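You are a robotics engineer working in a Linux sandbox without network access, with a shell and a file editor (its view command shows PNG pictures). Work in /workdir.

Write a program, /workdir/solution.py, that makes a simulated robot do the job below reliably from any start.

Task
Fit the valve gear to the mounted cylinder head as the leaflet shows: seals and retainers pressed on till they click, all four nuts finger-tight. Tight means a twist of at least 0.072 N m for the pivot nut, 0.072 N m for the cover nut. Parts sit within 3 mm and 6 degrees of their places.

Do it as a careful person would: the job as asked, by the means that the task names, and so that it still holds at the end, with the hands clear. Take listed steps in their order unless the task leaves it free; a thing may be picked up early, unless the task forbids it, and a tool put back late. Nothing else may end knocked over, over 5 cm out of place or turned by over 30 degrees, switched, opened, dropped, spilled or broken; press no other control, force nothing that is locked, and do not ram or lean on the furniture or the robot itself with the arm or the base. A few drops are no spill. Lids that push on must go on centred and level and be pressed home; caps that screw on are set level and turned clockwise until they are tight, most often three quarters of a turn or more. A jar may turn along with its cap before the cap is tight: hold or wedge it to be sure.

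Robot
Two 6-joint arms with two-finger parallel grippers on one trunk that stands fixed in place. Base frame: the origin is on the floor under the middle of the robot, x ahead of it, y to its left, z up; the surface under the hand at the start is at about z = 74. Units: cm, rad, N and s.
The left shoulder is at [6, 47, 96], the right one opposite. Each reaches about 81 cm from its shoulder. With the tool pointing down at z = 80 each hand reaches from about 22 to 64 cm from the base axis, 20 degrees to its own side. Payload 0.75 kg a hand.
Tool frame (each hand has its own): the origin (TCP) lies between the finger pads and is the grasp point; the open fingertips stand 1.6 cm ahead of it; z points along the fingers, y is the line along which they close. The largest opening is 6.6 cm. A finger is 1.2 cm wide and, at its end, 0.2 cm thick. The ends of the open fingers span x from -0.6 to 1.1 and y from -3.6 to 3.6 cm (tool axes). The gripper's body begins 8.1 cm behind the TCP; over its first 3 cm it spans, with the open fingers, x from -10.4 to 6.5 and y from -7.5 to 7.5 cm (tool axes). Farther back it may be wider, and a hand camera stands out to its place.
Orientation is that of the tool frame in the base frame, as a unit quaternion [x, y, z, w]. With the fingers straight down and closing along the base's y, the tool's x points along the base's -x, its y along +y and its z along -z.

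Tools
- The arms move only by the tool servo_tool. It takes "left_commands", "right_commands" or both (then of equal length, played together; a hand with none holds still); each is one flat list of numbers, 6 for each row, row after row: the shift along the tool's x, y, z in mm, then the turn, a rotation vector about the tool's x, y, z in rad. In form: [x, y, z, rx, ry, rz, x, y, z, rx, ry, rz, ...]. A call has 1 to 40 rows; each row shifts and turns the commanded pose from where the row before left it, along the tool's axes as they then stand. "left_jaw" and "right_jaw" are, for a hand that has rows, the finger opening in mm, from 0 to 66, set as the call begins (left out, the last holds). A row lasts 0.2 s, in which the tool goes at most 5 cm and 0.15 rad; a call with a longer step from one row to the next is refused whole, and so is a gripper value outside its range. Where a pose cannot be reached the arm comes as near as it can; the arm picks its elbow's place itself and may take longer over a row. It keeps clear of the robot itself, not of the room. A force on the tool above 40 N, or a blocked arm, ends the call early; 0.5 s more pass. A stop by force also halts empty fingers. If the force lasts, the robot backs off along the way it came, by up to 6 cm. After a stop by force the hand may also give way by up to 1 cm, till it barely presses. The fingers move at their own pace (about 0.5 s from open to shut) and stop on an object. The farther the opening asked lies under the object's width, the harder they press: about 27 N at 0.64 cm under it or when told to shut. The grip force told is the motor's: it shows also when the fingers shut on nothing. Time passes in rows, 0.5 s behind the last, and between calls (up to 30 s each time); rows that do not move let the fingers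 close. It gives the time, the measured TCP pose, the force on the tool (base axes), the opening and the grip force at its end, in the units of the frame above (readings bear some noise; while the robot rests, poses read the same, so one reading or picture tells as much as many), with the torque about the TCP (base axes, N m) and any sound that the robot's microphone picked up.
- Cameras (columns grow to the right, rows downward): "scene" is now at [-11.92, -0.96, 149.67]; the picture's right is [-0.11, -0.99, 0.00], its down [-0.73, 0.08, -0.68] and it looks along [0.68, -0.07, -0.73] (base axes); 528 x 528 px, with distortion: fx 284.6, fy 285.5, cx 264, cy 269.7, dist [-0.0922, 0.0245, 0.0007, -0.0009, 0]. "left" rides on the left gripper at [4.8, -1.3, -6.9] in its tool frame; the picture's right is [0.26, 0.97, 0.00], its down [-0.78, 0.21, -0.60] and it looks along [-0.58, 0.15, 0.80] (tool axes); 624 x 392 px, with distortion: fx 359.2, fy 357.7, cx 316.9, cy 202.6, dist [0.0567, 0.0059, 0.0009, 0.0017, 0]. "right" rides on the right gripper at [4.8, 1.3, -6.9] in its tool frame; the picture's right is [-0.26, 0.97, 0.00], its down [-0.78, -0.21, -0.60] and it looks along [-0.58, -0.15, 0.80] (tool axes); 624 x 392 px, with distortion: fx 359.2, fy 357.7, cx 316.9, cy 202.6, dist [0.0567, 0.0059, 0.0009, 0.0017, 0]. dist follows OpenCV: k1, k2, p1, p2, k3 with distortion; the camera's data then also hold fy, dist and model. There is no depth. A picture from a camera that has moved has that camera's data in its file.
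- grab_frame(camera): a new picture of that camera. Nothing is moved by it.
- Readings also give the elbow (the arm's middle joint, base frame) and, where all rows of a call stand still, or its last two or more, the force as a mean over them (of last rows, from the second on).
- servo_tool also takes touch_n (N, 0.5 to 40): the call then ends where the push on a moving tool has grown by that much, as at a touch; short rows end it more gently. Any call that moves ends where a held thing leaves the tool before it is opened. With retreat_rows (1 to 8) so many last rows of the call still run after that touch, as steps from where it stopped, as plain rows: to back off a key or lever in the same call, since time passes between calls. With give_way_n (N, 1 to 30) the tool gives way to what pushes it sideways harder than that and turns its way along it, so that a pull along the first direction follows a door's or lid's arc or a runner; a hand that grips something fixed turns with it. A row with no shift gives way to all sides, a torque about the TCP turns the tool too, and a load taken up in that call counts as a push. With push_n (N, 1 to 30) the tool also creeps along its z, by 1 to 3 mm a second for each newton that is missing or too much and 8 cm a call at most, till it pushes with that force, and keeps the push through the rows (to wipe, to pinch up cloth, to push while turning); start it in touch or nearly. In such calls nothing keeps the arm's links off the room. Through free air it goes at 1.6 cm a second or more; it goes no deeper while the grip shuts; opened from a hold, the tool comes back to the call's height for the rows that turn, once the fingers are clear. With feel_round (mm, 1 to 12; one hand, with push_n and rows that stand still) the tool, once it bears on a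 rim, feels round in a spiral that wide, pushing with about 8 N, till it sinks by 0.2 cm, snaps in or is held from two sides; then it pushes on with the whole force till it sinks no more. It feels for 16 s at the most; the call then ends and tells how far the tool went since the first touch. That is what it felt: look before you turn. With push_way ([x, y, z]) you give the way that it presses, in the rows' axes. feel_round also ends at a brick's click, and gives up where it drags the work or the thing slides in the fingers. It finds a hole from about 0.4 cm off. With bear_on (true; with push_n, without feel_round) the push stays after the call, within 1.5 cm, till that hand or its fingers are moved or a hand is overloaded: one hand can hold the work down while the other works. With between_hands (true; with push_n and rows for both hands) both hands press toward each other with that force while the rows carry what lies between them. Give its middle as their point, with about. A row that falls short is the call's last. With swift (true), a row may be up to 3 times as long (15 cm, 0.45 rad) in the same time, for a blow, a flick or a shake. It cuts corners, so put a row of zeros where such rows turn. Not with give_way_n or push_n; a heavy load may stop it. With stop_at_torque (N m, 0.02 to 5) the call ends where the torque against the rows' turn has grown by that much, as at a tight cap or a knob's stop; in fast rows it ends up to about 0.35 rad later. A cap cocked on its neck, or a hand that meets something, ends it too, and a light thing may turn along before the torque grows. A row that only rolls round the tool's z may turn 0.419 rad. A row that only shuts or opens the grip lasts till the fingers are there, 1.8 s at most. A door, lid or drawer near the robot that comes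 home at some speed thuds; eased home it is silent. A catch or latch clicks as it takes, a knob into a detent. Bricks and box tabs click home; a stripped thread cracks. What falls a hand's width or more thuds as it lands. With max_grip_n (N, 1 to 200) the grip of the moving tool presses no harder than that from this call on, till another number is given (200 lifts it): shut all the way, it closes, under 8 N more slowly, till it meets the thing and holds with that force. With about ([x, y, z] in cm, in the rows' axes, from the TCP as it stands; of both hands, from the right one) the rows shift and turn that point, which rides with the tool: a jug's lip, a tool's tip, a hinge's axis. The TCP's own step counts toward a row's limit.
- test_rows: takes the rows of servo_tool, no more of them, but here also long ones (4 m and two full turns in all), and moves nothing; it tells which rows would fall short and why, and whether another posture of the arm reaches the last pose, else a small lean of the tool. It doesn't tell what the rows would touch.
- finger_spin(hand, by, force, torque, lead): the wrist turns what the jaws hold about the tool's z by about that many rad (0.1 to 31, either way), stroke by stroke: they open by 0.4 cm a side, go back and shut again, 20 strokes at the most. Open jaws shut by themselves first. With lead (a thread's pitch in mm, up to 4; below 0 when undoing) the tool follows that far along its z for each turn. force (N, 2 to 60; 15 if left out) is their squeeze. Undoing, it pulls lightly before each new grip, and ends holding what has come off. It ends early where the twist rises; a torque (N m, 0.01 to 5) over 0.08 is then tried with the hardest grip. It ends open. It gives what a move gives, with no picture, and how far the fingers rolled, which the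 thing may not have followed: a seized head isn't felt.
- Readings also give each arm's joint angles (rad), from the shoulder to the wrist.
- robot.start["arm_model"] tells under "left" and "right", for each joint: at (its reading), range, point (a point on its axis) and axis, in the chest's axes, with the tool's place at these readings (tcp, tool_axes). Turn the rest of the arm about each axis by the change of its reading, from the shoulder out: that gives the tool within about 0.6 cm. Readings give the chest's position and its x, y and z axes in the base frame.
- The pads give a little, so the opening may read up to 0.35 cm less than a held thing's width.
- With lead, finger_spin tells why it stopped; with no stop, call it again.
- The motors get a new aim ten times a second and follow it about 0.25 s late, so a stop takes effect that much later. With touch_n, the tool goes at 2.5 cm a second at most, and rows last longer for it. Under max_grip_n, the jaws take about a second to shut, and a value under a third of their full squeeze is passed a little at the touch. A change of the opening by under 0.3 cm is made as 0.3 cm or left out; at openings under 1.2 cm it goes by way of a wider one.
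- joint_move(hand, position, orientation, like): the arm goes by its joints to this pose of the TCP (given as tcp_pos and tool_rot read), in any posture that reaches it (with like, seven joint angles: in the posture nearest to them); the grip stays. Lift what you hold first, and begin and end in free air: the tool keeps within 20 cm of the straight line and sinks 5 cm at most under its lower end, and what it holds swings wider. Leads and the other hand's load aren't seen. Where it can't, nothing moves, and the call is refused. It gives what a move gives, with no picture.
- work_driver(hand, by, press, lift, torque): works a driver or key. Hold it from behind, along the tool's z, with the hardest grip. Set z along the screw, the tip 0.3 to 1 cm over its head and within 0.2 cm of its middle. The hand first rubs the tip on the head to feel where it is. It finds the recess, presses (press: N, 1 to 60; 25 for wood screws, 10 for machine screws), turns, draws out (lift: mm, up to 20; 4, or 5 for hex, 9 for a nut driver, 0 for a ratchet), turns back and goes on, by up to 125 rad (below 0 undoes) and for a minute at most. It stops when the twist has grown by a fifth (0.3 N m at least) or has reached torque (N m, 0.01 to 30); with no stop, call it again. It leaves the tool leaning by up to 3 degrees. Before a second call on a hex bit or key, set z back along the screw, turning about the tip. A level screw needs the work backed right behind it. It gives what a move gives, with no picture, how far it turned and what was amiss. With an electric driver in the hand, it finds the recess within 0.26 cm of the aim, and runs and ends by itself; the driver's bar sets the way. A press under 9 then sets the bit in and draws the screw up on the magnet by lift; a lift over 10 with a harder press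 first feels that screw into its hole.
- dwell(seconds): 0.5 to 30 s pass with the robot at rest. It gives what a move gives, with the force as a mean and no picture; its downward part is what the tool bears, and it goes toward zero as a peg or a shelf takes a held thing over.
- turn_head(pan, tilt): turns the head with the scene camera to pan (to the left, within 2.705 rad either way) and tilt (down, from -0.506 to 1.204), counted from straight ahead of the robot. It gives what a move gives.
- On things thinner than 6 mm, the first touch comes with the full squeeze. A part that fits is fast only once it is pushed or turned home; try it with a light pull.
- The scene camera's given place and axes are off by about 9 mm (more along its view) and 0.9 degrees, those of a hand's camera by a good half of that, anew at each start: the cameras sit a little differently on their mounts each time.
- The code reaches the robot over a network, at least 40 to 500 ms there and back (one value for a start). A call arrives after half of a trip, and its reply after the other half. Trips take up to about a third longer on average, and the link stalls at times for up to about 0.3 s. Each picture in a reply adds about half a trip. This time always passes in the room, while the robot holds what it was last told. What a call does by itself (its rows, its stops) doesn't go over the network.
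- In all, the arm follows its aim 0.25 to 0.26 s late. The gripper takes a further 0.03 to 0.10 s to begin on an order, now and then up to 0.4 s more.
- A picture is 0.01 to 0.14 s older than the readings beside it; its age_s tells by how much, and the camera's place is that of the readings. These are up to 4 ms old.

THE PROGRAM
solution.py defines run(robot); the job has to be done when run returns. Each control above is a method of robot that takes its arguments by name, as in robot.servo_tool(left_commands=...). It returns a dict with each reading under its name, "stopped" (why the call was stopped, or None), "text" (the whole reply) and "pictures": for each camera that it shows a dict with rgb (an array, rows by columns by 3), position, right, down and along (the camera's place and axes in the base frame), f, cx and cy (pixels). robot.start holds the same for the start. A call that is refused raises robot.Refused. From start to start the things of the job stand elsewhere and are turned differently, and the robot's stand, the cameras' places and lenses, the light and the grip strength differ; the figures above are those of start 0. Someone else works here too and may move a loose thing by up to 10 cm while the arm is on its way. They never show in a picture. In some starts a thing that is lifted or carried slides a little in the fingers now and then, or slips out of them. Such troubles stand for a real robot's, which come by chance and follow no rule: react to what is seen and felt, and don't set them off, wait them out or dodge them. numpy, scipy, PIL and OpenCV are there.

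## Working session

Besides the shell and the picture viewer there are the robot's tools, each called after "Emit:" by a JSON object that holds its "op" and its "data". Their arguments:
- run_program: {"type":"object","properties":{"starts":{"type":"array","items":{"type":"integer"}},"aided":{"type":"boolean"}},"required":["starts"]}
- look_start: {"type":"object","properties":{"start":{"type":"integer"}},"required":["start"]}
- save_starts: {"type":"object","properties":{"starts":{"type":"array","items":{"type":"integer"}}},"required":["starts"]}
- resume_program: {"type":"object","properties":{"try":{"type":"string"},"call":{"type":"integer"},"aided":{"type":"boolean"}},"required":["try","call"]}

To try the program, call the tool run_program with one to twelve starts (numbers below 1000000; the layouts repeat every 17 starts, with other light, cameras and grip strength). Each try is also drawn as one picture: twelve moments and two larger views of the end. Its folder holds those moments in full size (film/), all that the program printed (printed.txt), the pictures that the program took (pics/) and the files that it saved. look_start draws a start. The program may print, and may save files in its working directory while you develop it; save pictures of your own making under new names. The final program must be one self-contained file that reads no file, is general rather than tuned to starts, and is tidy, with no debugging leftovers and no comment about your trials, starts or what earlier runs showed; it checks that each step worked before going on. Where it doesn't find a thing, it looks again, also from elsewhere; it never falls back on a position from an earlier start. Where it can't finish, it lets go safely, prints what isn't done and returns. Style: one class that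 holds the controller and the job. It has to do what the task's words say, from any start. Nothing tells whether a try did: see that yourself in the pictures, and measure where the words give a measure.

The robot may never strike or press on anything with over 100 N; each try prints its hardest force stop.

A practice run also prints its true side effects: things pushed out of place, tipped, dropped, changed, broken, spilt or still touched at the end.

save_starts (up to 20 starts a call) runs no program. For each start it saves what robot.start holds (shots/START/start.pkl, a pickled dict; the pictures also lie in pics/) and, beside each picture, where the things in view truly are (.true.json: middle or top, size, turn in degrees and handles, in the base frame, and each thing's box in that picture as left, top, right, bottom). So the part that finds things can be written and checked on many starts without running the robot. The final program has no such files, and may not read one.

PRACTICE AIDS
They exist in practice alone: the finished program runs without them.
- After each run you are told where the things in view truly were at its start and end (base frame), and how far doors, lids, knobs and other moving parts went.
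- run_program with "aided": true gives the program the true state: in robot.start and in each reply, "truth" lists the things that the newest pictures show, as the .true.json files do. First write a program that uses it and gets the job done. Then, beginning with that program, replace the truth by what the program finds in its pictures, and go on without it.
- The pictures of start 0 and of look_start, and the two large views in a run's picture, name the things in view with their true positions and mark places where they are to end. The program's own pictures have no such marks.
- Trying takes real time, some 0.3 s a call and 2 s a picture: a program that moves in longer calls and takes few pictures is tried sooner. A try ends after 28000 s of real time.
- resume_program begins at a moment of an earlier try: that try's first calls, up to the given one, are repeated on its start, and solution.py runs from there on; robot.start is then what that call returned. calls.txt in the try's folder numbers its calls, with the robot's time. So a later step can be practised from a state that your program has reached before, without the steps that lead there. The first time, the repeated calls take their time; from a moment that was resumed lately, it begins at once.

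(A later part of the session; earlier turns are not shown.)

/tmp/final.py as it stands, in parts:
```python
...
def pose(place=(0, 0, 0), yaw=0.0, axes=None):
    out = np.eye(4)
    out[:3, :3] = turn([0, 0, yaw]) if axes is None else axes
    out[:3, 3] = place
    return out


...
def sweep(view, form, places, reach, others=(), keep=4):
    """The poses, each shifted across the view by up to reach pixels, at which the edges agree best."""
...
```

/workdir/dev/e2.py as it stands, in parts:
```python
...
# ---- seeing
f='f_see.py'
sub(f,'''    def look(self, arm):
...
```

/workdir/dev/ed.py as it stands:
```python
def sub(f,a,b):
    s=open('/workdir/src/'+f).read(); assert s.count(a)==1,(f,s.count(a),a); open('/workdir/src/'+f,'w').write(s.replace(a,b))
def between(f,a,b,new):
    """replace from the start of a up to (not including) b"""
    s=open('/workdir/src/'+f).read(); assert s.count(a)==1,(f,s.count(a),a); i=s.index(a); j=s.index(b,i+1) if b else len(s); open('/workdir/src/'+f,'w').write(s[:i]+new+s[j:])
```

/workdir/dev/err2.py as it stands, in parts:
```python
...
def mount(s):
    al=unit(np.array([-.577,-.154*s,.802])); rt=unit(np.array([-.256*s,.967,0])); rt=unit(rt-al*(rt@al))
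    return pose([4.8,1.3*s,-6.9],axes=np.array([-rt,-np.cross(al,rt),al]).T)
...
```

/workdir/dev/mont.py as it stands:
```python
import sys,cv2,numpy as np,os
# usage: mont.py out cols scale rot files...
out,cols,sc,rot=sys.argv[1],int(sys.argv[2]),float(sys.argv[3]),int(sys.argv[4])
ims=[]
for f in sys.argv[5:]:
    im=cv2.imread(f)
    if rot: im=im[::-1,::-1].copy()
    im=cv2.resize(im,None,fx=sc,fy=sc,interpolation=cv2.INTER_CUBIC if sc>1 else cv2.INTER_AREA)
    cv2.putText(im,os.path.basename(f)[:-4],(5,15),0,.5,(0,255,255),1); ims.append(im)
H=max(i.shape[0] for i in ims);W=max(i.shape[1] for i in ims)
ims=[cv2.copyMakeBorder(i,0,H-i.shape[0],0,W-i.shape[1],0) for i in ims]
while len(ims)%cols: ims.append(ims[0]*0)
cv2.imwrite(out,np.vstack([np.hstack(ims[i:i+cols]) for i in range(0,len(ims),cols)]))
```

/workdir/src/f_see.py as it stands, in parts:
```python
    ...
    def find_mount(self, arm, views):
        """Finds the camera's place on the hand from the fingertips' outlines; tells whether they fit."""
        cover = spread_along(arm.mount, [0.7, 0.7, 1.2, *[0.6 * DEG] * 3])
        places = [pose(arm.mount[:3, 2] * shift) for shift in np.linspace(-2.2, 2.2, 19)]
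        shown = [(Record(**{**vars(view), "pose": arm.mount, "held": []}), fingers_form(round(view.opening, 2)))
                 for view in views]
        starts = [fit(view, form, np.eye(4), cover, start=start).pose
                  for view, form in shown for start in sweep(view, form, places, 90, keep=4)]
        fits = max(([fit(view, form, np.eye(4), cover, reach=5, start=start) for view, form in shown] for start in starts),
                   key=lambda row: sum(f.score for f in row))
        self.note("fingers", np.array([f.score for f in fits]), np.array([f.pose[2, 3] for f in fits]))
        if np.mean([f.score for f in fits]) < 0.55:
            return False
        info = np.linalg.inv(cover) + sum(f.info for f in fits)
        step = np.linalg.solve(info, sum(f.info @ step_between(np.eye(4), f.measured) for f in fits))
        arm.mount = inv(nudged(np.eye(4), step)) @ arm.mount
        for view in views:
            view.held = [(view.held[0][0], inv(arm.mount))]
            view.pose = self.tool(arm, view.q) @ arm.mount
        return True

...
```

```bash
cd /workdir; python3 - <<'E'
import sys; sys.path.insert(0,'dev')
from ed import *
sub('f_see.py','''        places = [pose(arm.mount[:3, 2] * shift) for shift in np.linspace(-2.2, 2.2, 19)]
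''','''        across, along = np.linspace(-2.4, 2.4, 7), np.linspace(-2.8, 2.8, 15)
        places = [pose(arm.mount[:3, :3] @ shift) for shift in itertools.product(across, across, along)]
''')
sub('f_see.py','''for view, form in shown for start in sweep(view, form, places, 90, keep=4)]''','''for view, form in shown[-3:] for start in sweep(view, form, places, 22, keep=8)]''')
sub('f_see.py','''if np.mean([f.score for f in fits]) < 0.55:''','''if np.mean([f.score for f in fits]) < (0.6 if len(views) < 6 else 0.53):''')
E
cat dev/lg.sh; grep -n 'SHOVE\|TROUBLE\|CHECKPOINT\|PLAN rod\|gripped rod\|DONE' runs/045_start72/log.txt | cut -c1-170 | tail -42; echo; grep -n 'SHOVE\|TROUBLE\|CHECKPOINT\|PLAN rod\|gripped rod\|DONE' runs/045_start83/log.txt | cut -c1-170 | tail -42
```

```text
#!/bin/sh
# usage: lg.sh run  -> condensed log
grep -v '^\S* \S*   v[0-9]\|rolled\|down mm\|stroke \|press [0-9]\|CHECKPOINT [0-9]\|shove option' /workdir/runs/$1/log.txt | cut -c1-${2:-190}
328:975 #412 DONE plate TRUE [0.49 0.   9.4 ] yaw 0 tilt 0
329:975 #412 CHECKPOINT 07 call 412
330:975 #412 PLAN rod [40.42 31.45] left t35 B c1.3 at[0. 0.] h150>-109 
334:997 #420 gripped rod 0.48 31.8
356:1047 #448 DONE rod TRUE [2.8 2.3 1.6] yaw 107 tilt 0
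357:1047 #448 CHECKPOINT 08 call 448
358:1047 #448 PLAN rod [40.46 27.45] left t25 B c1.4 at[0. 0.] h150>-79 
362:1066 #456 gripped rod 0.0 25.1
363:1068 #457 TROUBLE the fingers missed the rod
364:1068 #457 CHECKPOINT t02 call 457
374:1094 #464 PLAN rod [40.46 27.44] left t30 B c1.4 at[0. 0.] h150>-79 
379:1115 #472 gripped rod 0.0 25.2
380:1116 #473 TROUBLE the fingers missed the rod
381:1116 #473 CHECKPOINT t03 call 473
443:1278 #520 TROUBLE the rod is nowhere to be seen
444:1278 #520 CHECKPOINT t04 call 520
493:1435 #561 TROUBLE the rod is nowhere to be seen
494:1435 #561 CHECKPOINT t05 call 561
543:1568 #599 TROUBLE the rod is nowhere to be seen
544:1568 #599 CHECKPOINT t06 call 599
588:1678 #632 PLAN rod [40.44 27.5 ] left t25 B c2.9 at[0. 0.] h150>-79 
592:1700 #640 gripped rod 0.0 25.5
593:1702 #641 TROUBLE the fingers missed the rod
594:1702 #641 CHECKPOINT t07 call 641
661:1878 #692 TROUBLE the rod is nowhere to be seen
662:1878 #692 CHECKPOINT t08 call 692
705:1973 #725 PLAN rod [40.44 27.54] left t30 B c2.9 at[0. 0.] h151>-79 
710:1994 #733 gripped rod 0.0 25.5
711:1996 #734 TROUBLE the fingers missed the rod
712:1996 #734 CHECKPOINT t09 call 734
719:2004 #739 PLAN rod [40.45 27.53] left t25 A c3.7 at[0. 0.] h121>-69 
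725:2027 #747 gripped rod 0.0 24.8
726:2029 #748 TROUBLE the fingers missed the rod
727:2029 #748 CHECKPOINT t10 call 748
741:2065 #758 TROUBLE the arm was stopped on its way
742:2065 #758 CHECKPOINT t11 call 758
785:2176 #790 TROUBLE the rod is nowhere to be seen
786:2176 #790 CHECKPOINT t12 call 790
796:2197 #797 PLAN rod [40.44 27.54] left t30 A c4.1 at[0. 0.] h120>1 
802:2218 #805 gripped rod 0.0 25.4
803:2219 #806 TROUBLE the fingers missed the rod
804:2219 #806 CHECKPOINT t13 call 806

380:1031 #459 SHOVE cover nut [61.29  7.71] [1.13 2.78 0.  ] left rod 34.9 True
394:1057 #472 SHOVE cover nut [62.6   8.97] [-2.11 -2.14  0.  ] left rod 35.37 True
407:1079 #482 SHOVE cover nut [62.6   8.35] [-2.11 -2.14  0.  ] left rod 36.64 True
421:1123 #495 SHOVE cover nut [62.28  7.05] [-0.02  3.    0.  ] left rod 37.07 True
440:1160 #511 SHOVE cover nut [62.61  8.74] [-2.11 -2.14  0.  ] left rod 37.33 True
484:1290 #558 PLAN rod [40.18 46.06] left t20 B c0.5 at[0. 0.] h-170>-120 
491:1304 #566 gripped rod 0.0 23.7
492:1306 #567 TROUBLE the fingers missed the rod
493:1306 #567 CHECKPOINT t05 call 567
500:1325 #574 PLAN rod [30.8  46.13] left t45 B c4.4 at[0. 0.] h30>-120 
503:1353 #576 TROUBLE the rod is no longer where it was
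504:1353 #576 CHECKPOINT t06 call 576
511:1373 #583 PLAN rod [30.53 45.78] left t55 B c5.4 at[0. 0.] h167>-120 
514:1397 #585 TROUBLE the rod is no longer where it was
515:1397 #585 CHECKPOINT t07 call 585
522:1422 #593 PLAN rod [30.96 45.6 ] left t55 B c5.3 at[0. 0.] h166>-120 
525:1445 #595 TROUBLE the rod is no longer where it was
526:1445 #595 CHECKPOINT t08 call 595
533:1468 #603 PLAN rod [31.12 46.45] left t45 B c4.5 at[0. 0.] h28>-120 
536:1492 #605 TROUBLE the rod is no longer where it was
537:1492 #605 CHECKPOINT t09 call 605
544:1512 #612 PLAN rod [30.91 46.26] left t45 B c4.4 at[0. 0.] h29>-120 
547:1536 #614 TROUBLE the rod is no longer where it was
548:1536 #614 CHECKPOINT t10 call 614
550:1548 #617 TROUBLE the arm was stopped on its way
551:1548 #617 CHECKPOINT t11 call 617
552:1550 #618 PLAN rod [40.16 42.07] left t0 A c0.6 at[0. 0.] h-60>-20 
553:1550 #619 TROUBLE the robot refused a call (it found no way there; nothing moved)
554:1550 #619 CHECKPOINT t12 call 619
555:1569 #620 PLAN rod [40.16 42.07] left t30 B c0.6 at[0. 0.] h-180>-130 
560:1597 #628 gripped rod 0.44 30.8
586:1652 #662 DONE rod TRUE [2.9 2.3 1.6] yaw 34 tilt 0
587:1652 #662 CHECKPOINT 08 call 662
600:1688 #673 PLAN rod [30.51 45.77] left t55 B c6.6 at[0. 0.] h168>-110 
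603:1722 #675 TROUBLE the rod is no longer where it was
604:1722 #675 CHECKPOINT t13 call 675
611:1746 #683 PLAN rod [30.85 46.31] left t45 B c5.2 at[0. 0.] h29>-110 
614:1784 #685 TROUBLE the rod is no longer where it was
615:1784 #685 CHECKPOINT t14 call 685
622:1806 #693 PLAN rod [31.08 46.38] left t45 B c5.1 at[0. 0.] h30>-110 
625:1841 #695 TROUBLE the rod is no longer where it was
626:1841 #695 CHECKPOINT t15 call 695
```

```bash
cd /workdir; sed -n 1,400p runs/045_start72/log.txt | grep -n -i 'rod' | cut -c1-200 | head -30; echo; sed -n 335,357p runs/045_start72/log.txt | cut -c1-200; echo; sed -n 352,392p runs/045_start83/log.txt | grep -v 'shove option' | cut -c1-200; sed -n 440,484p runs/045_start83/log.txt | cut -c1-200; cat dev/hist.py
```

```text
14:72 #24 explored right 831.5 {'seal': 1, 'spring': 2, 'retainer': 2, 'rod': 2, 'rocker': 1, 'pivot nut': 2, 'cover': 1, 'cover nut': 1}
80:225 #69 THINGS [('head', 1.0), ('leaflet', 1.0), ('sticks', np.float64(1.06)), ('gasket', np.float64(1.01)), ('plate', np.float64(0.96)), ('cover nut', np.float64(1.01)), ('stand', 1.0), ('rod', 1.
195:500 #229 SHOVE retainer [61.54  5.53] [ 0.05 -4.5   0.  ] left rod 35.0 True
200:539 #237 gripped rod 0.48 31.5
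201:547 #240   v67 rod score 0.87 len 23 sur 1.2 mm [-0.4  0.5 -0.1] deg [-0.3 -0.1  0. ]
204:570 #251   v68 rod score 0.94 len 23 sur 0.3 mm [-0.8  0.5 -0.1] deg [ 0.3  0.4 -0. ]
212:570 #252   v69 rod score 0.89 len 23 sur 0.1 mm [-0.2  0.1  0. ] deg [ 0.1  0.1 -0. ]
213:602 #254   v70 rod score 0.93 len 23 sur 0.1 mm [-0.6  0.2  0. ] deg [ 0.1  0.3 -0. ]
215:604 #256   v71 rod score 0.92 len 23 sur 0.0 mm [-0. -0.  0.] deg [-0.  0. -0.]
218:622 #261   v72 rod score 0.85 len 24 sur 1.9 mm [-2.6  0.2  1.5] deg [0.  1.6 0.2]
221:624 #263   v73 rod score 0.88 len 24 sur 0.7 mm [-0.2  0.2  0.7] deg [0.1 0.1 0. ]
224:645 #271   v74 rod score 0.74 len 25 sur 2.1 mm [-4.9  1.3  1. ] deg [0.6 3.2 0.4]
227:647 #273   v75 rod score 0.76 len 26 sur 1.0 mm [-0.7  0.4  1.1] deg [0.3 0.5 0. ]
230:667 #279   v76 rod score 0.50 len 33 sur 2.7 mm [-2.8  2.   0. ] deg [2.2 3.1 0. ]
231:667 #279   v76 rod score 0.77 len 28 sur 2.1 mm [1.1 1.  5.2] deg [1.8 0.6 0.1]
234:668 #281   v77 rod score 0.71 len 35 sur 0.7 mm [-0.5  0.4  0.7] deg [0.2 0.2 0.1]
238:684 #286 TROUBLE the rod has left the fingers
241:691 #289    finds [('pivot nut', 1.05, 0), ('pivot nut', 1.01, 0), ('rod', 0.63, 90)]
242:691 #289 explored left 74.97 {'rod': 1}
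244:702 #292    finds [('pivot nut', 0.99, 0), ('rod', 0.57, 90)]
245:702 #292 explored left 53.02 {'rod': 1}
247:707 #294    finds [('cover', 0.6, 0), ('pivot nut', 0.99, 0), ('rod', 0.63, 90)]
248:707 #294 explored left 42.56 {'rod': 1}
251:719 #297 explored left 35.87 {'rod': 1}
253:723 #299    finds [('cover', 0.67, 0), ('pivot nut', 1.03, 0), ('pivot nut', 1.03, 0), ('rod', 0.7, 90)]
256:736 #303    examined rod [39.86 26.18 74.3 ] [0.52 0.44 0.05 0.05] 0.52 90.0 TRUE [-9.6 19.8  3.3] yaw -21 tilt 90
257:736 #303 explored left 31.32 {'rod': 1}
259:743 #305    finds [('cover', 0.66, 0), ('pivot nut', 1.03, 0), ('pivot nut', 0.98, 0), ('rod', 0.58, 90)]
263:743 #305 SHOVE retainer [61.8   2.24] [-1.68 -4.18  0.  ] left rod 50.0 True
269:773 #313 gripped rod 0.48 32.2

1005 #423   v109 rod score 0.86 len 20 sur 2.8 mm [-0.3  0.5 -0.7] deg [-1.2  0.8  0. ]
1005 #423   v109 head score 0.84 len 457 sur 0.5 mm [ 0.1 -0.2 -0.3] deg [ 0.  -0.2 -0. ]
1006 #425   v110 rod score 0.87 len 20 sur 0.5 mm [ 0.2  0.3 -0.4] deg [ 0.2 -0.1  0.1]
1006 #425   v110 head score 0.84 len 471 sur 0.8 mm [ 0.4 -0.4  0. ] deg [-0.  -0.1 -0. ]
1010 #428     over 9.50 mm [-0.4 -0.5] z 9.56 deg [0.1 0.1 0.2] F [ 5. -1.  2.] w 0.48
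1012 #431   v111 rod score 0.90 len 20 sur 0.2 mm [-0.  -0.1 -0.2] deg [-0. -0.  0.]
1012 #431   v111 head score 0.82 len 498 sur 0.7 mm [ 0.5 -0.1  0.1] deg [ 0.  -0.1 -0. ]
1012 #431     past mm [-0.7  0.8] z 8.72 deg [0.1 0.3 0.4] F [15. -8.  1.] w 0.48 TRUE [2.9 2.2 8.7] yaw 109 tilt 0
1016 #434     over 8.40 mm [-0.1  0.6] z 8.59 deg [ 0.  -0.  -0.2] F [-13.   6.  -2.] w 0.48
1025 #437   v112 rod score 0.92 len 20 sur 0.3 mm [-0.1  0.2 -0.2] deg [0.2 0.1 0. ]
1025 #437   v112 head score 0.82 len 508 sur 0.5 mm [ 0.2 -0.1 -0.3] deg [ 0.  -0.1  0. ]
1025 #437     past mm [ 1.2 -0. ] z 7.84 deg [ 0.1 -0.   0.1] F [ 3. -2. -3.] w 0.48 TRUE [3.  2.2 7.8] yaw 107 tilt 0
1028 #438     down mm [-0.3  0.8] z 6.62 deg [ 0.2  0.1 -0. ] F [14. -7.  0.] w 0.48
1030 #439     down mm [-1.5  0.7] z 5.14 deg [0.1 0.3 0.1] F [-2.  1.  1.] w 0.48
1032 #440     down mm [-1.2  1. ] z 3.98 deg [0.2 0.4 0.3] F [-3.  1.  1.] w 0.48
1034 #441     down mm [-0.6  1.1] z 2.71 deg [0.3 0.2 0.1] F [ 3. -2.  1.] w 0.48
1035 #442     down mm [-1.5  1.4] z 1.8 deg [0.4 0.3 0.1] F [-2. -0.  1.] w 0.48
1044 #446   v113 head score 0.83 len 530 sur 1.0 mm [ 0.3 -0.6  0.5] deg [-0.2  0.1  0.1]
1044 #446 INSPECT v113 rod score 0.62 sure 0.67 len 26 seat 0.67 other 0.57 [2.81 2.2  1.5 ] yaw -140 tilt 1 True TRUE [2.8 2.3 1.6] yaw 107 tilt 0
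1047 #448   v114 head score 0.84 len 516 sur 0.6 mm [-0.3  0.   0.1] deg [-0.1  0.2  0.1]
1047 #448 INSPECT v114 rod score 0.88 sure 0.93 len 28 seat 0.93 other 0.77 [2.8  2.21 1.49] yaw -140 tilt 1 True TRUE [2.8 2.3 1.6] yaw 107 tilt 0
1047 #448 DONE rod TRUE [2.8 2.3 1.6] yaw 107 tilt 0
1047 #448 CHECKPOINT 08 call 448

945 #429   v108 cover nut score 0.04 len 69 sur 3.2 mm [ 4.8 30.9  9.5] deg [ 0.5  1.1 -2.6]
947 #431   v109 stand score 0.53 len 191 sur 1.7 mm [-0.2  0.2  1.9] deg [-0.2 -0.1 -0.2]
947 #431   v109 stand score 0.55 len 188 sur 0.9 mm [-0.2  0.2  2.3] deg [-0.3 -0.1 -0.1]
952 #435 gripped rod 0.0 24.3
954 #436 TROUBLE the fingers missed the rod
954 #436 CHECKPOINT t04 call 436
961 #439   v110 head score 0.83 len 64 sur 1.1 mm [-0.5 -0.4  0.4] deg [-0.3  0.3 -0.4]
961 #439    finds [('rocker', 0.97, 0), ('rocker', 0.87, 0), ('cover nut', 0.96, 0), ('pivot nut', 0.96, 0), ('rod', 0.64, 90)]
961 #439 explored left 77.78 {}
961 #439 SHOVE cover nut [61.54 10.08] [-1.69 -4.17  0.  ] left rod 35.0 True
961 #439   before TRUE [-17.6  27.5   0. ] yaw 85 tilt 0
996 #441   v111 stand score 0.57 len 162 sur 2.5 mm [-1.3 -0.3  1.4] deg [ 0.3  1.2 -0.1]
996 #441   v111 stand score 0.55 len 175 sur 1.1 mm [ 2.  -0.5  2. ] deg [ 0.3 -0.5  0.2]
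996 #441   v111 rocker score 0.77 len 55 sur 0.4 mm [ 1.2 -0.6  1.7] deg [0.  0.1 0.3]
998 #443   v112 stand score 0.56 len 108 sur 3.3 mm [ 2.  -0.2  0.6] deg [ 0.2 -0.8 -0.1]
998 #443   v112 stand score 0.62 len 129 sur 4.3 mm [ 1.  -1.4 13.9] deg [ 0.9  0.3 -0. ]
1003 #447 gripped rod 0.44 31.5
1011 #450   v113 rod score 0.87 len 22 sur 0.2 mm [-0.3  0.1  0.1] deg [0.1 0.2 0. ]
1011 #450   v113 cover nut score 0.00 len 0 sur 0.0 mm [0. 0. 0.] deg [0. 0. 0.]
1031 #459   v114 rod score 0.81 len 23 sur 0.5 mm [ 0.1  0.7 -0.4] deg [ 0.2 -0.1  0. ]
1031 #459   v114 head score 0.00 len 0 sur 0.0 mm [0. 0. 0.] deg [0. 0. 0.]
1031 #459    finds [('gasket', 0.6, 0), ('sticks', 0.57, 0), ('cover nut', 0.97, 0), ('pivot nut', 0.8, 0)]
1031 #459 explored left 90.82 {}
1031 #459   after TRUE [ 11.5 -14.5   0. ] yaw 41 tilt 0 expected [ 10.46 -15.31]
1031 #459 SHOVE cover nut [61.29  7.71] [1.13 2.78 0.  ] left rod 34.9 True
1031 #459   before TRUE [ 11.5 -14.5   0. ] yaw 41 tilt 0
1040 #461   v115 rod score 0.87 len 23 sur 0.8 mm [-3.3  0.5 -0. ] deg [ 0.3  1.8 -0. ]
1040 #461   v115 cover nut score 0.72 len 67 sur 0.4 mm [ 1.4  0.8 -2.6] deg [ 0.5  0.5 -1.1]
1054 #470   v116 rod score 0.89 len 23 sur 0.3 mm [1.2 0.3 0.4] deg [ 0.2 -0.7 -0. ]
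1054 #470   v116 head score 0.95 len 3 sur 0.4 mm [ 0.3 -0.   0.1] deg [-0.  -0.  -0.1]
1054 #470    finds []
1054 #470 explored left 104.75 {'cover nut': 1}
1057 #472   v117 rod score 0.89 len 23 sur 0.3 mm [1.2 0.3 0.1] deg [ 0.1 -0.6 -0. ]
1057 #472   v117 head score 0.79 len 144 sur 1.5 mm [ 0.9 -0.2  0.5] deg [ 0.1 -0.6  0.2]
1057 #472    finds [('cover nut', 0.77, 0)]
1057 #472 explored left 94.37 {}
1057 #472   after TRUE [ 12.6 -13.2   0. ] yaw 39 tilt 0 expected [ 11.46 -14.34]
1160 #511 SHOVE cover nut [62.61  8.74] [-2.11 -2.14  0.  ] left rod 37.33 True
1160 #511   before TRUE [ 12.7 -13.4   0. ] yaw 36 tilt 0
1176 #513   v127 rod score 0.89 len 24 sur 0.5 mm [ 1.8  0.2 -0.2] deg [ 0.1 -1.  -0. ]
1176 #513   v127 cover nut score 0.43 len 7 sur 1.5 mm [ -3.1 -15.4   0.5] deg [-0.6  0.1 -3.1]
1197 #520   v128 rod score 0.90 len 24 sur 0.1 mm [-0.1  0.5 -0.1] deg [ 0.3  0.  -0. ]
1197 #520   v128 head score 0.00 len 0 sur 0.0 mm [0. 0. 0.] deg [0. 0. 0.]
1197 #520    finds [('sticks', 0.83, 0)]
1197 #520 explored left 98.4 {'cover nut': 1}
1203 #522   v129 rod score 0.88 len 23 sur 0.3 mm [0.8 0.2 0.7] deg [ 0.1 -0.6  0. ]
1203 #522   v129 head score 0.70 len 292 sur 1.2 mm [-0.6 -1.1  0.3] deg [-0.2  0.1 -0.1]
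1203 #522    finds [('sticks', 1.01, 0), ('pivot nut', 0.97, 0), ('pivot nut', 0.76, 0)]
1203 #522 explored left 90.91 {'cover nut': 1}
1208 #524   v130 rod score 0.93 len 23 sur 0.1 mm [-0.1 -0.1  0.1] deg [-0.   0.1 -0. ]
1208 #524   v130 head score 0.72 len 308 sur 1.4 mm [ 1.  -0.5  0.5] deg [ 0.  -0.3 -0.1]
1208 #524    finds [('sticks', 0.78, 0), ('gasket', 0.61, 0), ('cover nut', 0.98, 0)]
1208 #524 explored left 69.84 {}
1208 #524   after TRUE [ 12.6 -14.4   0. ] yaw 37 tilt 0 expected [ 10.93 -14.93]
1208 #525   v131 rod score 0.90 len 23 sur 0.1 mm [-0.1  0.1  0. ] deg [0. 0. 0.]
1218 #527   v132 rod score 0.90 len 23 sur 0.2 mm [-0.6  0.  -0.2] deg [0.  0.3 0. ]
1218 #527   v132 stand score 0.39 len 42 sur 2.0 mm [-0.8 -0.2  2.2] deg [-0.2 -0.3  0.1]
1218 #527   v132 stand score 0.41 len 42 sur 0.9 mm [-0.8 -0.3  2.6] deg [-0.1 -0.2  0.1]
1220 #529   v133 rod score 0.90 len 23 sur 0.1 mm [-0.2 -0.  -0.1] deg [-0.   0.1  0. ]
1220 #529   v133 stand score 0.46 len 57 sur 2.3 mm [-1.1  0.2  1.8] deg [ 0.1 -0.3 -0.1]
1220 #529   v133 stand score 0.48 len 58 sur 0.9 mm [-1.1  0.3  2. ] deg [ 0.2 -0.3 -0.1]
1223 #532     over 3.00 mm [-0.6  0.3] z 3.23 deg [0.  0.2 0. ] F [-7.  1.  0.] w 0.48
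1240 #536   v134 rod score 0.87 len 23 sur 1.1 mm [-4.3  0.6  0.5] deg [0.3 2.6 0. ]
1240 #536   v134 stand score 0.49 len 63 sur 1.2 mm [-0.2 -0.   1.5] deg [ 0.1 -0.1 -0. ]
1240 #536   v134 stand score 0.50 len 63 sur 0.6 mm [-0.3 -0.   1.8] deg [0.1 0.  0. ]
1240 #536     past mm [-2.4  1.5] z 3.14 deg [ 0.4  1.8 -0.2] F [-1.  0. 22.] w 0.48 TRUE [-9.7 20.1  3.4] yaw -18 tilt 2
1241 #538   v135 rod score 0.79 len 23 sur 0.4 mm [-0.5  0.2  0.4] deg [ 0.2  0.3 -0. ]
1241 #538   v135 stand score 0.56 len 68 sur 1.9 mm [-0.7 -0.1  1.4] deg [ 0.6 -0.4 -0.2]
1241 #538   v135 stand score 0.56 len 69 sur 0.7 mm [-0.9 -0.2  1.8] deg [ 0.2 -0.1 -0.1]
1244 #540     over 3.00 mm [0.2 0.2] z 3.44 deg [-0.  -0.   0.2] F [ 1. -0.  1.] w 0.48
1261 #544   v136 rod score 0.75 len 23 sur 1.1 mm [-1.  -0.1  0.7] deg [-0.1  1.   0. ]
1261 #544   v136 stand score 0.60 len 89 sur 1.3 mm [0.1 0.1 1.5] deg [ 0.4 -0.3 -0.1]
1261 #544     past mm [1.8 0.7] z 3.09 deg [ 0.1  0.1 -0.1] F [ 3.  1. 23.] w 0.48 TRUE [-9.7 20.   3.4] yaw -18 tilt 3
1263 #546   v137 rod score 0.88 len 23 sur 1.5 mm [-5.5  1.2  0.6] deg [ 0.7  3.  -0. ]
1263 #546   v137 stand score 0.62 len 87 sur 1.6 mm [-0.1 -0.2  2.2] deg [ 0.  -0.2 -0.1]
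1267 #550     over 3.00 mm [ 0.5 -1.3] z 3.38 deg [-0.1 -0.3  0.1] F [ 7. -1. -1.] w 0.48
1283 #554   v138 rod score 0.85 len 24 sur 0.4 mm [1.4 0.2 0. ] deg [ 0.1 -0.8 -0. ]
1283 #554   v138 stand score 0.58 len 101 sur 2.0 mm [-0.1 -0.1  2. ] deg [ 0.2 -0.8  0. ]
1283 #554     past mm [0.6 0.5] z 2.18 deg [ 0.1  0.  -0. ] F [-6.  2.  1.] w 0.48 TRUE [-9.6 20.   2.4] yaw -17 tilt 1
1285 #555     down mm [1.1 0.8] z 1.27 deg [0.1 0.1 0.2] F [-0.  1.  2.] w 0.48
1287 #556     down mm [1.3 0.5] z 0.61 deg [0.  0.  0.1] F [1. 0. 2.] w 0.48
1290 #558 PLAN rod [40.18 46.06] left t20 B c0.5 at[0. 0.] h-170>-120 
import sys,glob,pickle,os
import numpy as np
# usage: hist.py name run... -> true pose of parts of that name on the head, whenever it changes
name=sys.argv[1]
for run in sys.argv[2:]:
    last={}; out=[]
    for p in sorted(glob.glob(run+'/v*.pkl')):
        for t in pickle.load(open(p,'rb'))['truth'] or []:
            if t['name']==name and t['centre'][2]>float(os.environ.get('Z',86)):
                k=round(t['centre'][1]/2); key=(round(t['yaw']/3),round(t['centre'][2]*4),round(t['tilt']/3))
                if last.get(k)!=key: last[k]=key; out.append('%s y%.1f z%.1f yaw%d t%d'%(p[-7:-4],t['centre'][1],t['centre'][2],t['yaw'],t['tilt']))
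    print(run[-7:],'; '.join(out[-int(os.environ.get('N',5)):]))
```

```bash
cd /workdir; sed -n 213,240p runs/045_start72/log.txt | cut -c1-200; echo; sed -n 262,300p runs/045_start72/log.txt | cut -c1-200; echo; sed -n 285,352p runs/045_start83/log.txt | grep -v 'shove option' | cut -c1-200; python3 dev/mont.py /tmp/m.png 3 0.6 0 runs/045_start72/v067.jpg runs/045_start72/v07[24567].jpg
```

```text
602 #254   v70 rod score 0.93 len 23 sur 0.1 mm [-0.6  0.2  0. ] deg [ 0.1  0.3 -0. ]
602 #254   v70 stand score 0.74 len 88 sur 2.3 mm [-1.  -0.1  1.3] deg [ 1.   0.9 -0.2]
604 #256   v71 rod score 0.92 len 23 sur 0.0 mm [-0. -0.  0.] deg [-0.  0. -0.]
604 #256   v71 stand score 0.72 len 96 sur 2.1 mm [-0.6  0.   1.4] deg [ 1.   0.8 -0.2]
605 #257     over 3.00 mm [-0.3 -0.2] z 3.37 deg [ 0.1 -0.1 -0.1] F [ 5. -3. -0.] w 0.48
622 #261   v72 rod score 0.85 len 24 sur 1.9 mm [-2.6  0.2  1.5] deg [0.  1.6 0.2]
622 #261   v72 stand score 0.76 len 98 sur 1.9 mm [-0.3  0.   0.8] deg [ 1.1  0.8 -0.2]
622 #261     past mm [ 2.6 -0.9] z 3.01 deg [-0.  -1.6  0.2] F [ 3. -3. 20.] w 0.48 TRUE [-9.6 20.   3.4] yaw 2 tilt 3
624 #263   v73 rod score 0.88 len 24 sur 0.7 mm [-0.2  0.2  0.7] deg [0.1 0.1 0. ]
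624 #263   v73 stand score 0.74 len 95 sur 1.9 mm [-0.6  0.   1. ] deg [ 0.9  0.8 -0.1]
628 #267     over 3.00 mm [-0.3 -0.3] z 3.36 deg [ 0.1 -0.1 -0.2] F [-7.  4.  1.] w 0.48
645 #271   v74 rod score 0.74 len 25 sur 2.1 mm [-4.9  1.3  1. ] deg [0.6 3.2 0.4]
645 #271   v74 stand score 0.74 len 107 sur 1.8 mm [-0.4 -0.1  0.5] deg [ 1.   0.7 -0.1]
645 #271     past mm [ 4.8 -1.3] z 2.74 deg [-0.4 -3.1  0.4] F [ 1. -1. 15.] w 0.48 TRUE [-9.7 20.   3.4] yaw 3 tilt 5
647 #273   v75 rod score 0.76 len 26 sur 1.0 mm [-0.7  0.4  1.1] deg [0.3 0.5 0. ]
647 #273   v75 stand score 0.75 len 101 sur 1.7 mm [-0.5  0.2  0.5] deg [ 0.9  0.6 -0.2]
650 #275     over 3.00 mm [-0.1 -1. ] z 3.28 deg [ 0.   0.1 -0.1] F [ 4. -2. -1.] w 0.48
667 #279   v76 rod score 0.50 len 33 sur 2.7 mm [-2.8  2.   0. ] deg [2.2 3.1 0. ]
667 #279   v76 rod score 0.77 len 28 sur 2.1 mm [1.1 1.  5.2] deg [1.8 0.6 0.1]
667 #279   v76 stand score 0.77 len 113 sur 1.7 mm [-0.3  0.3  0.7] deg [ 0.9  0.5 -0. ]
667 #279     past mm [-2.2 -2.9] z 2.92 deg [-1.7 -0.5  0.2] F [ 8. -5. 16.] w 0.48 TRUE [-9.8 20.3  3.4] yaw 3 tilt 9
668 #281   v77 rod score 0.71 len 35 sur 0.7 mm [-0.5  0.4  0.7] deg [0.2 0.2 0.1]
668 #281   v77 stand score 0.77 len 110 sur 1.5 mm [-0.3  0.3  0.6] deg [ 0.9  0.5 -0. ]
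672 #284     over 3.00 mm [1.8 0.9] z 3.25 deg [-0.1 -0.  -0.1] F [-6.  4.  0.] w 0.48
680 #286   !! servo_tool ['stopped in row 14 (left hand): the held thing left the tool; the commanded pose is now the measured one']
684 #286 TROUBLE the rod has left the fingers
684 #286 CHECKPOINT t01 call 286
691 #289   v78 head score 0.83 len 190 sur 1.2 mm [0.5 1.4 1. ] deg [ 0.2  0.2 -0.1]

743 #305   shove option 3.0 -89 5.53
743 #305 SHOVE retainer [61.8   2.24] [-1.68 -4.18  0.  ] left rod 50.0 True
743 #305   before TRUE [11.6 -5.4  0. ] yaw -116 tilt 0
765 #307   v86 stand score 0.52 len 108 sur 1.9 mm [ 0.4 -0.3 -0.1] deg [-0.8  0.1  1.1]
765 #307   v86 stand score 0.69 len 130 sur 2.0 mm [ 3.1 -1.3  3.3] deg [-0.6 -0.9  0.2]
765 #307   v86 pivot nut score 0.00 len 0 sur 0.0 mm [0. 0. 0.] deg [0. 0. 0.]
768 #309   v87 stand score 0.69 len 93 sur 2.1 mm [1.2 0.  0.1] deg [ 0.3  0.2 -0.5]
773 #313 gripped rod 0.48 32.2
782 #316   v88 rod score 0.85 len 25 sur 1.3 mm [ 1.  -3.6 -0.4] deg [-2.6 -0.6 -0.1]
782 #316   v88 retainer score 0.78 len 16 sur 0.8 mm [ 0.  -1.5 -4.2] deg [-2.1  0.9  0.2]
782 #316   v88 head score 0.75 len 123 sur 0.9 mm [ 0.5  0.  -0.4] deg [-0.1 -0.1 -0.1]
808 #326   v89 rod score 0.90 len 25 sur 0.6 mm [-2.1  0.  -0.3] deg [ 0.1  1.3 -0. ]
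808 #326   v89 head score 0.82 len 551 sur 0.6 mm [ 0.2 -0.1 -0.1] deg [-0.2  0.1  0.1]
808 #326    finds [('sticks', 0.86, 0), ('gasket', 0.74, 0), ('cover nut', 1.1, 0), ('retainer', 0.84, 0)]
808 #326 explored left 99.93 {}
808 #326   after TRUE [10.8 -8.3  0. ] yaw -107 tilt 0 expected [11.55 -5.33]
808 #327   v90 rod score 0.92 len 25 sur 0.3 mm [-0.3  0.1 -0.3] deg [0.1 0.2 0. ]
819 #329   v91 rod score 0.78 len 23 sur 0.5 mm [-1.8  0.7  0. ] deg [0.5 1.1 0. ]
819 #329   v91 stand score 0.87 len 14 sur 1.3 mm [ 0.6 -0.2 -0. ] deg [ 0.1  0.2 -0.6]
821 #331   v92 rod score 0.81 len 24 sur 0.1 mm [-0.3  0.1 -0.1] deg [0.1 0.2 0. ]
821 #331   v92 stand score 0.94 len 13 sur 1.6 mm [ 0.7 -0.   0.2] deg [-0.   0.5 -0.6]
824 #334     over 3.00 mm [-0.6 -0.3] z 3.26 deg [0.2 0.1 0.1] F [-4.  3.  0.] w 0.48
840 #338   v93 rod score 0.85 len 24 sur 0.4 mm [-0.5  0.3 -0.3] deg [0.1 0.2 0. ]
840 #338   v93 stand score 0.66 len 5 sur 1.2 mm [ 0.6 -0.   0.1] deg [-0.   0.2 -0.4]
840 #338     past mm [-0.4 -1.2] z 1.92 deg [-0.2 -0.7 -0.5] F [-7.  3.  2.] w 0.48 TRUE [-9.4 24.1  2.1] yaw 7 tilt 0
843 #339     down mm [1.1 0.2] z 0.69 deg [ 0.2 -0.3 -0.1] F [3. 0. 1.] w 0.48
847 #341 PLAN retainer [61.15 -0.65] right t45 B c3.0 at[0. 0.] h50>31 
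856 #344   v94 retainer score 0.70 len 72 sur 1.2 mm [-1.3  1.4 -3.8] deg [ 1.9 -1.3  0.6]
856 #344   v94 head score 0.80 len 155 sur 1.0 mm [-0.7  0.5 -0.3] deg [-0.1 -0.2  0.1]
856 #344   v94 gasket score 0.81 len 221 sur 0.8 mm [-1.2  1.2 -1.6] deg [-4.8  1.8  0.7]
859 #346   v95 retainer score 0.65 len 105 sur 1.4 mm [ 0.9  0.9 -1.9] deg [-1.1 -0.3 -0.4]
866 #352 gripped retainer 2.24 31.9
882 #356   v96 retainer score 0.70 len 92 sur 1.9 mm [1.6 0.7 0.2] deg [ 0. -0.  0.]
882 #356   v96 head score 0.76 len 620 sur 0.9 mm [-0.6 -0.   0.6] deg [ 0.1  0.1 -0.1]
883 #358   v97 retainer score 0.74 len 92 sur 0.1 mm [-0.  -0.   0.1] deg [-0.1  0.1 -0. ]
883 #358   v97 head score 0.76 len 607 sur 0.7 mm [-0.4  0.3  0. ] deg [ 0.1  0.1 -0.1]
886 #360     over 12.30 mm [-0.7 -0.1] z 12.35 deg [-0.2  0.1 -0.2] F [ 4.  4. -4.] w 2.24
888 #363   v98 retainer score 0.78 len 81 sur 0.2 mm [-0.   0.  -0.1] deg [ 0.   0.1 -0.1]
888 #363   v98 head score 0.73 len 558 sur 0.5 mm [-0.1  0.1 -0. ] deg [ 0.1  0.  -0.1]

723 #369   v93 head score 0.73 len 654 sur 1.4 mm [ 0.2 -0.5  0.8] deg [ 0.2  0.1 -0. ]
723 #369 INSPECT v93 plate score 0.84 sure 0.89 len 109 seat 0.89 other 0.48 [0.35 0.01 9.37] yaw -0 tilt 1 True TRUE [0.39 0.   9.4 ] yaw 0 tilt 0
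723 #369 DONE plate TRUE [0.39 0.   9.4 ] yaw 0 tilt 0
723 #369 CHECKPOINT 07 call 369
723 #369 SHOVE cover nut [59.81 14.36] [ 1.75 -4.15  0.  ] left rod 20.0 True
723 #369   before TRUE -
756 #371   v94 stand score 0.65 len 137 sur 1.9 mm [ 0.4 -0.7  2.6] deg [ 0.2 -0.7 -0.3]
756 #371   v94 cover nut score 0.34 len 35 sur 0.9 mm [5.6 4.4 0.9] deg [ 1.3 -2.   6.1]
756 #371   v94 cover nut score 0.34 len 35 sur 0.9 mm [6.  4.1 2.5] deg [ 0.8 -1.8  6.7]
758 #373   v95 stand score 0.61 len 135 sur 4.1 mm [-2.6  0.8 -0.3] deg [ 0.5  0.9 -0.1]
763 #377 gripped rod 0.48 31.1
773 #380   v96 rod score 0.81 len 29 sur 1.2 mm [0.8 0.3 0.8] deg [ 0.4 -0.1 -0. ]
773 #380   v96 cover nut score 0.70 len 87 sur 0.9 mm [ 1.5 -0.8  3.6] deg [-4.2 -0.1 -1.2]
773 #380   v96 head score 0.72 len 81 sur 1.6 mm [ 1.  -0.6 -0. ] deg [-0.1  0.1  0.1]
799 #388   v97 rod score 0.74 len 29 sur 0.2 mm [0.  0.  0.1] deg [ 0. -0. -0.]
799 #388   v97 head score 0.00 len 0 sur 0.0 mm [0. 0. 0.] deg [0. 0. 0.]
799 #388    finds [('sticks', 0.73, 0)]
799 #388 explored left 107.79 {'cover nut': 1}
802 #390   v98 rod score 0.73 len 29 sur 0.2 mm [-0.2  0.1  0. ] deg [ 0.1  0.1 -0.1]
802 #390   v98 head score 0.66 len 11 sur 0.8 mm [-0.1  0.1 -0.2] deg [-0.4 -0.1 -0.2]
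802 #390    finds [('gasket', 0.94, 0), ('sticks', 0.87, 0)]
802 #390 explored left 92.07 {'cover nut': 1}
811 #392   v99 rod score 0.83 len 30 sur 0.5 mm [0.  0.6 0.3] deg [ 0.3 -0.   0.1]
811 #392   v99 head score 0.80 len 239 sur 1.5 mm [ 0.3 -0.4 -0.7] deg [-0.2 -0.7  0.2]
811 #392    finds [('cover nut', 0.89, 0)]
811 #392 explored left 76.23 {}
811 #392   after TRUE [11.4 -9.1  0. ] yaw 33 tilt 0 expected [10.01 -7.9 ]
811 #392 SHOVE cover nut [61.25 13.1 ] [ 0.03 -4.5   0.  ] left rod 20.23 True
811 #392   before TRUE [11.4 -9.1  0. ] yaw 33 tilt 0
834 #394   v100 rod score 0.77 len 30 sur 0.4 mm [-0.3 -0.5  0.3] deg [-0.3  0.2 -0. ]
834 #394   v100 cover nut score 0.69 len 76 sur 0.5 mm [ 0.   0.2 -2.4] deg [ 1.3 -0.8  4. ]
834 #394   v100 head score 0.00 len 0 sur 0.0 mm [0. 0. 0.] deg [0. 0. 0.]
851 #401   v101 rod score 0.82 len 29 sur 0.1 mm [-0.1 -0.  -0. ] deg [-0.   0.1 -0. ]
851 #401   v101 head score 0.81 len 100 sur 1.1 mm [-0.8 -0.5  0.3] deg [ 0.  -0.2 -0.2]
851 #401    finds [('cover nut', 1.03, 0)]
851 #401 explored left 88.96 {}
851 #401   after TRUE [ 11.7 -12.1   0. ] yaw 41 tilt 0 expected [11.35 -8.98]
851 #402   v102 rod score 0.77 len 29 sur 0.4 mm [-0.2 -0.1  0.3] deg [-0.  0. -0.]
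888 #404   v103 rod score 0.85 len 28 sur 0.2 mm [ 0.4 -0.1 -0. ] deg [-0.1 -0.2  0. ]
888 #404   v103 stand score 0.68 len 117 sur 3.1 mm [-1.8 -0.5  3. ] deg [-0.4  0.5 -0.1]
889 #406   v104 rod score 0.83 len 28 sur 0.1 mm [-0.2 -0.  -0. ] deg [0.  0.1 0. ]
889 #406   v104 stand score 0.69 len 117 sur 2.6 mm [-1.2 -0.3  2.8] deg [-0.5  0.4 -0. ]
892 #409     over 3.00 mm [0.4 0.5] z 3.33 deg [ 0.1 -0.   0.1] F [-2. -0. -2.] w 0.48
909 #413   v105 rod score 0.64 len 28 sur 1.6 mm [ 1.6 -0.6  0.7] deg [-0.6 -0.2 -0. ]
909 #413   v105 stand score 0.67 len 128 sur 2.3 mm [-1.  -0.1  2.3] deg [-0.5  0.4  0.1]
909 #413     past mm [4.6 0.4] z 3.05 deg [-0.3 -1.1 -0.3] F [ 5.  1. 21.] w 0.48 TRUE [-9.7 24.2  3.4] yaw 0 tilt 4
911 #415   v106 rod score 0.69 len 27 sur 0.8 mm [1.  1.1 0.4] deg [ 0.6 -0.6 -0. ]
911 #415   v106 stand score 0.67 len 130 sur 2.0 mm [-0.6 -0.2  2.6] deg [-0.4  0.3 -0. ]
915 #419     over 3.00 mm [-0.3 -0.3] z 3.37 deg [-0.1  0.1  0. ] F [ 0. -1.  3.] w 0.48
931 #423   v107 rod score 0.69 len 21 sur 1.6 mm [ 1.2 -1.  -0.3] deg [-0.7  0.1 -0.1]
931 #423   v107 stand score 0.67 len 120 sur 2.3 mm [-0.9 -0.3  2.2] deg [-0.5  0.3 -0. ]
931 #423     past mm [ 0.5 -0.8] z 2.08 deg [-0.6  0.4 -0.1] F [-7. -1.  1.] w 0.48 TRUE [-10.5  24.    2.5] yaw -2 tilt 12
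933 #424     down mm [-0.7  1. ] z 1.19 deg [-0.2  0.2  0.1] F [ 2. -1.  2.] w 0.48
934 #425     down mm [-1.2  1.3] z 0.63 deg [-0.1  0.2  0.1] F [ 1. -0.  2.] w 0.48
938 #427 PLAN rod [40.19 46.05] left t10 B c0.5 at[0. 0.] h-160>-160 
945 #429   v108 stand score 0.57 len 147 sur 1.3 mm [-0.5  0.   2.1] deg [-0.1  0.3 -0.2]
945 #429   v108 stand score 0.64 len 150 sur 4.1 mm [-0.4  1.9 14.9] deg [-0.   0.2  0. ]
945 #429   v108 cover nut score 0.04 len 71 sur 3.4 mm [ 4.7 31.1  9. ] deg [ 0.8  1.2 -2.9]
945 #429   v108 cover nut score 0.04 len 69 sur 3.2 mm [ 4.8 30.9  9.5] deg [ 0.5  1.1 -2.6]
```

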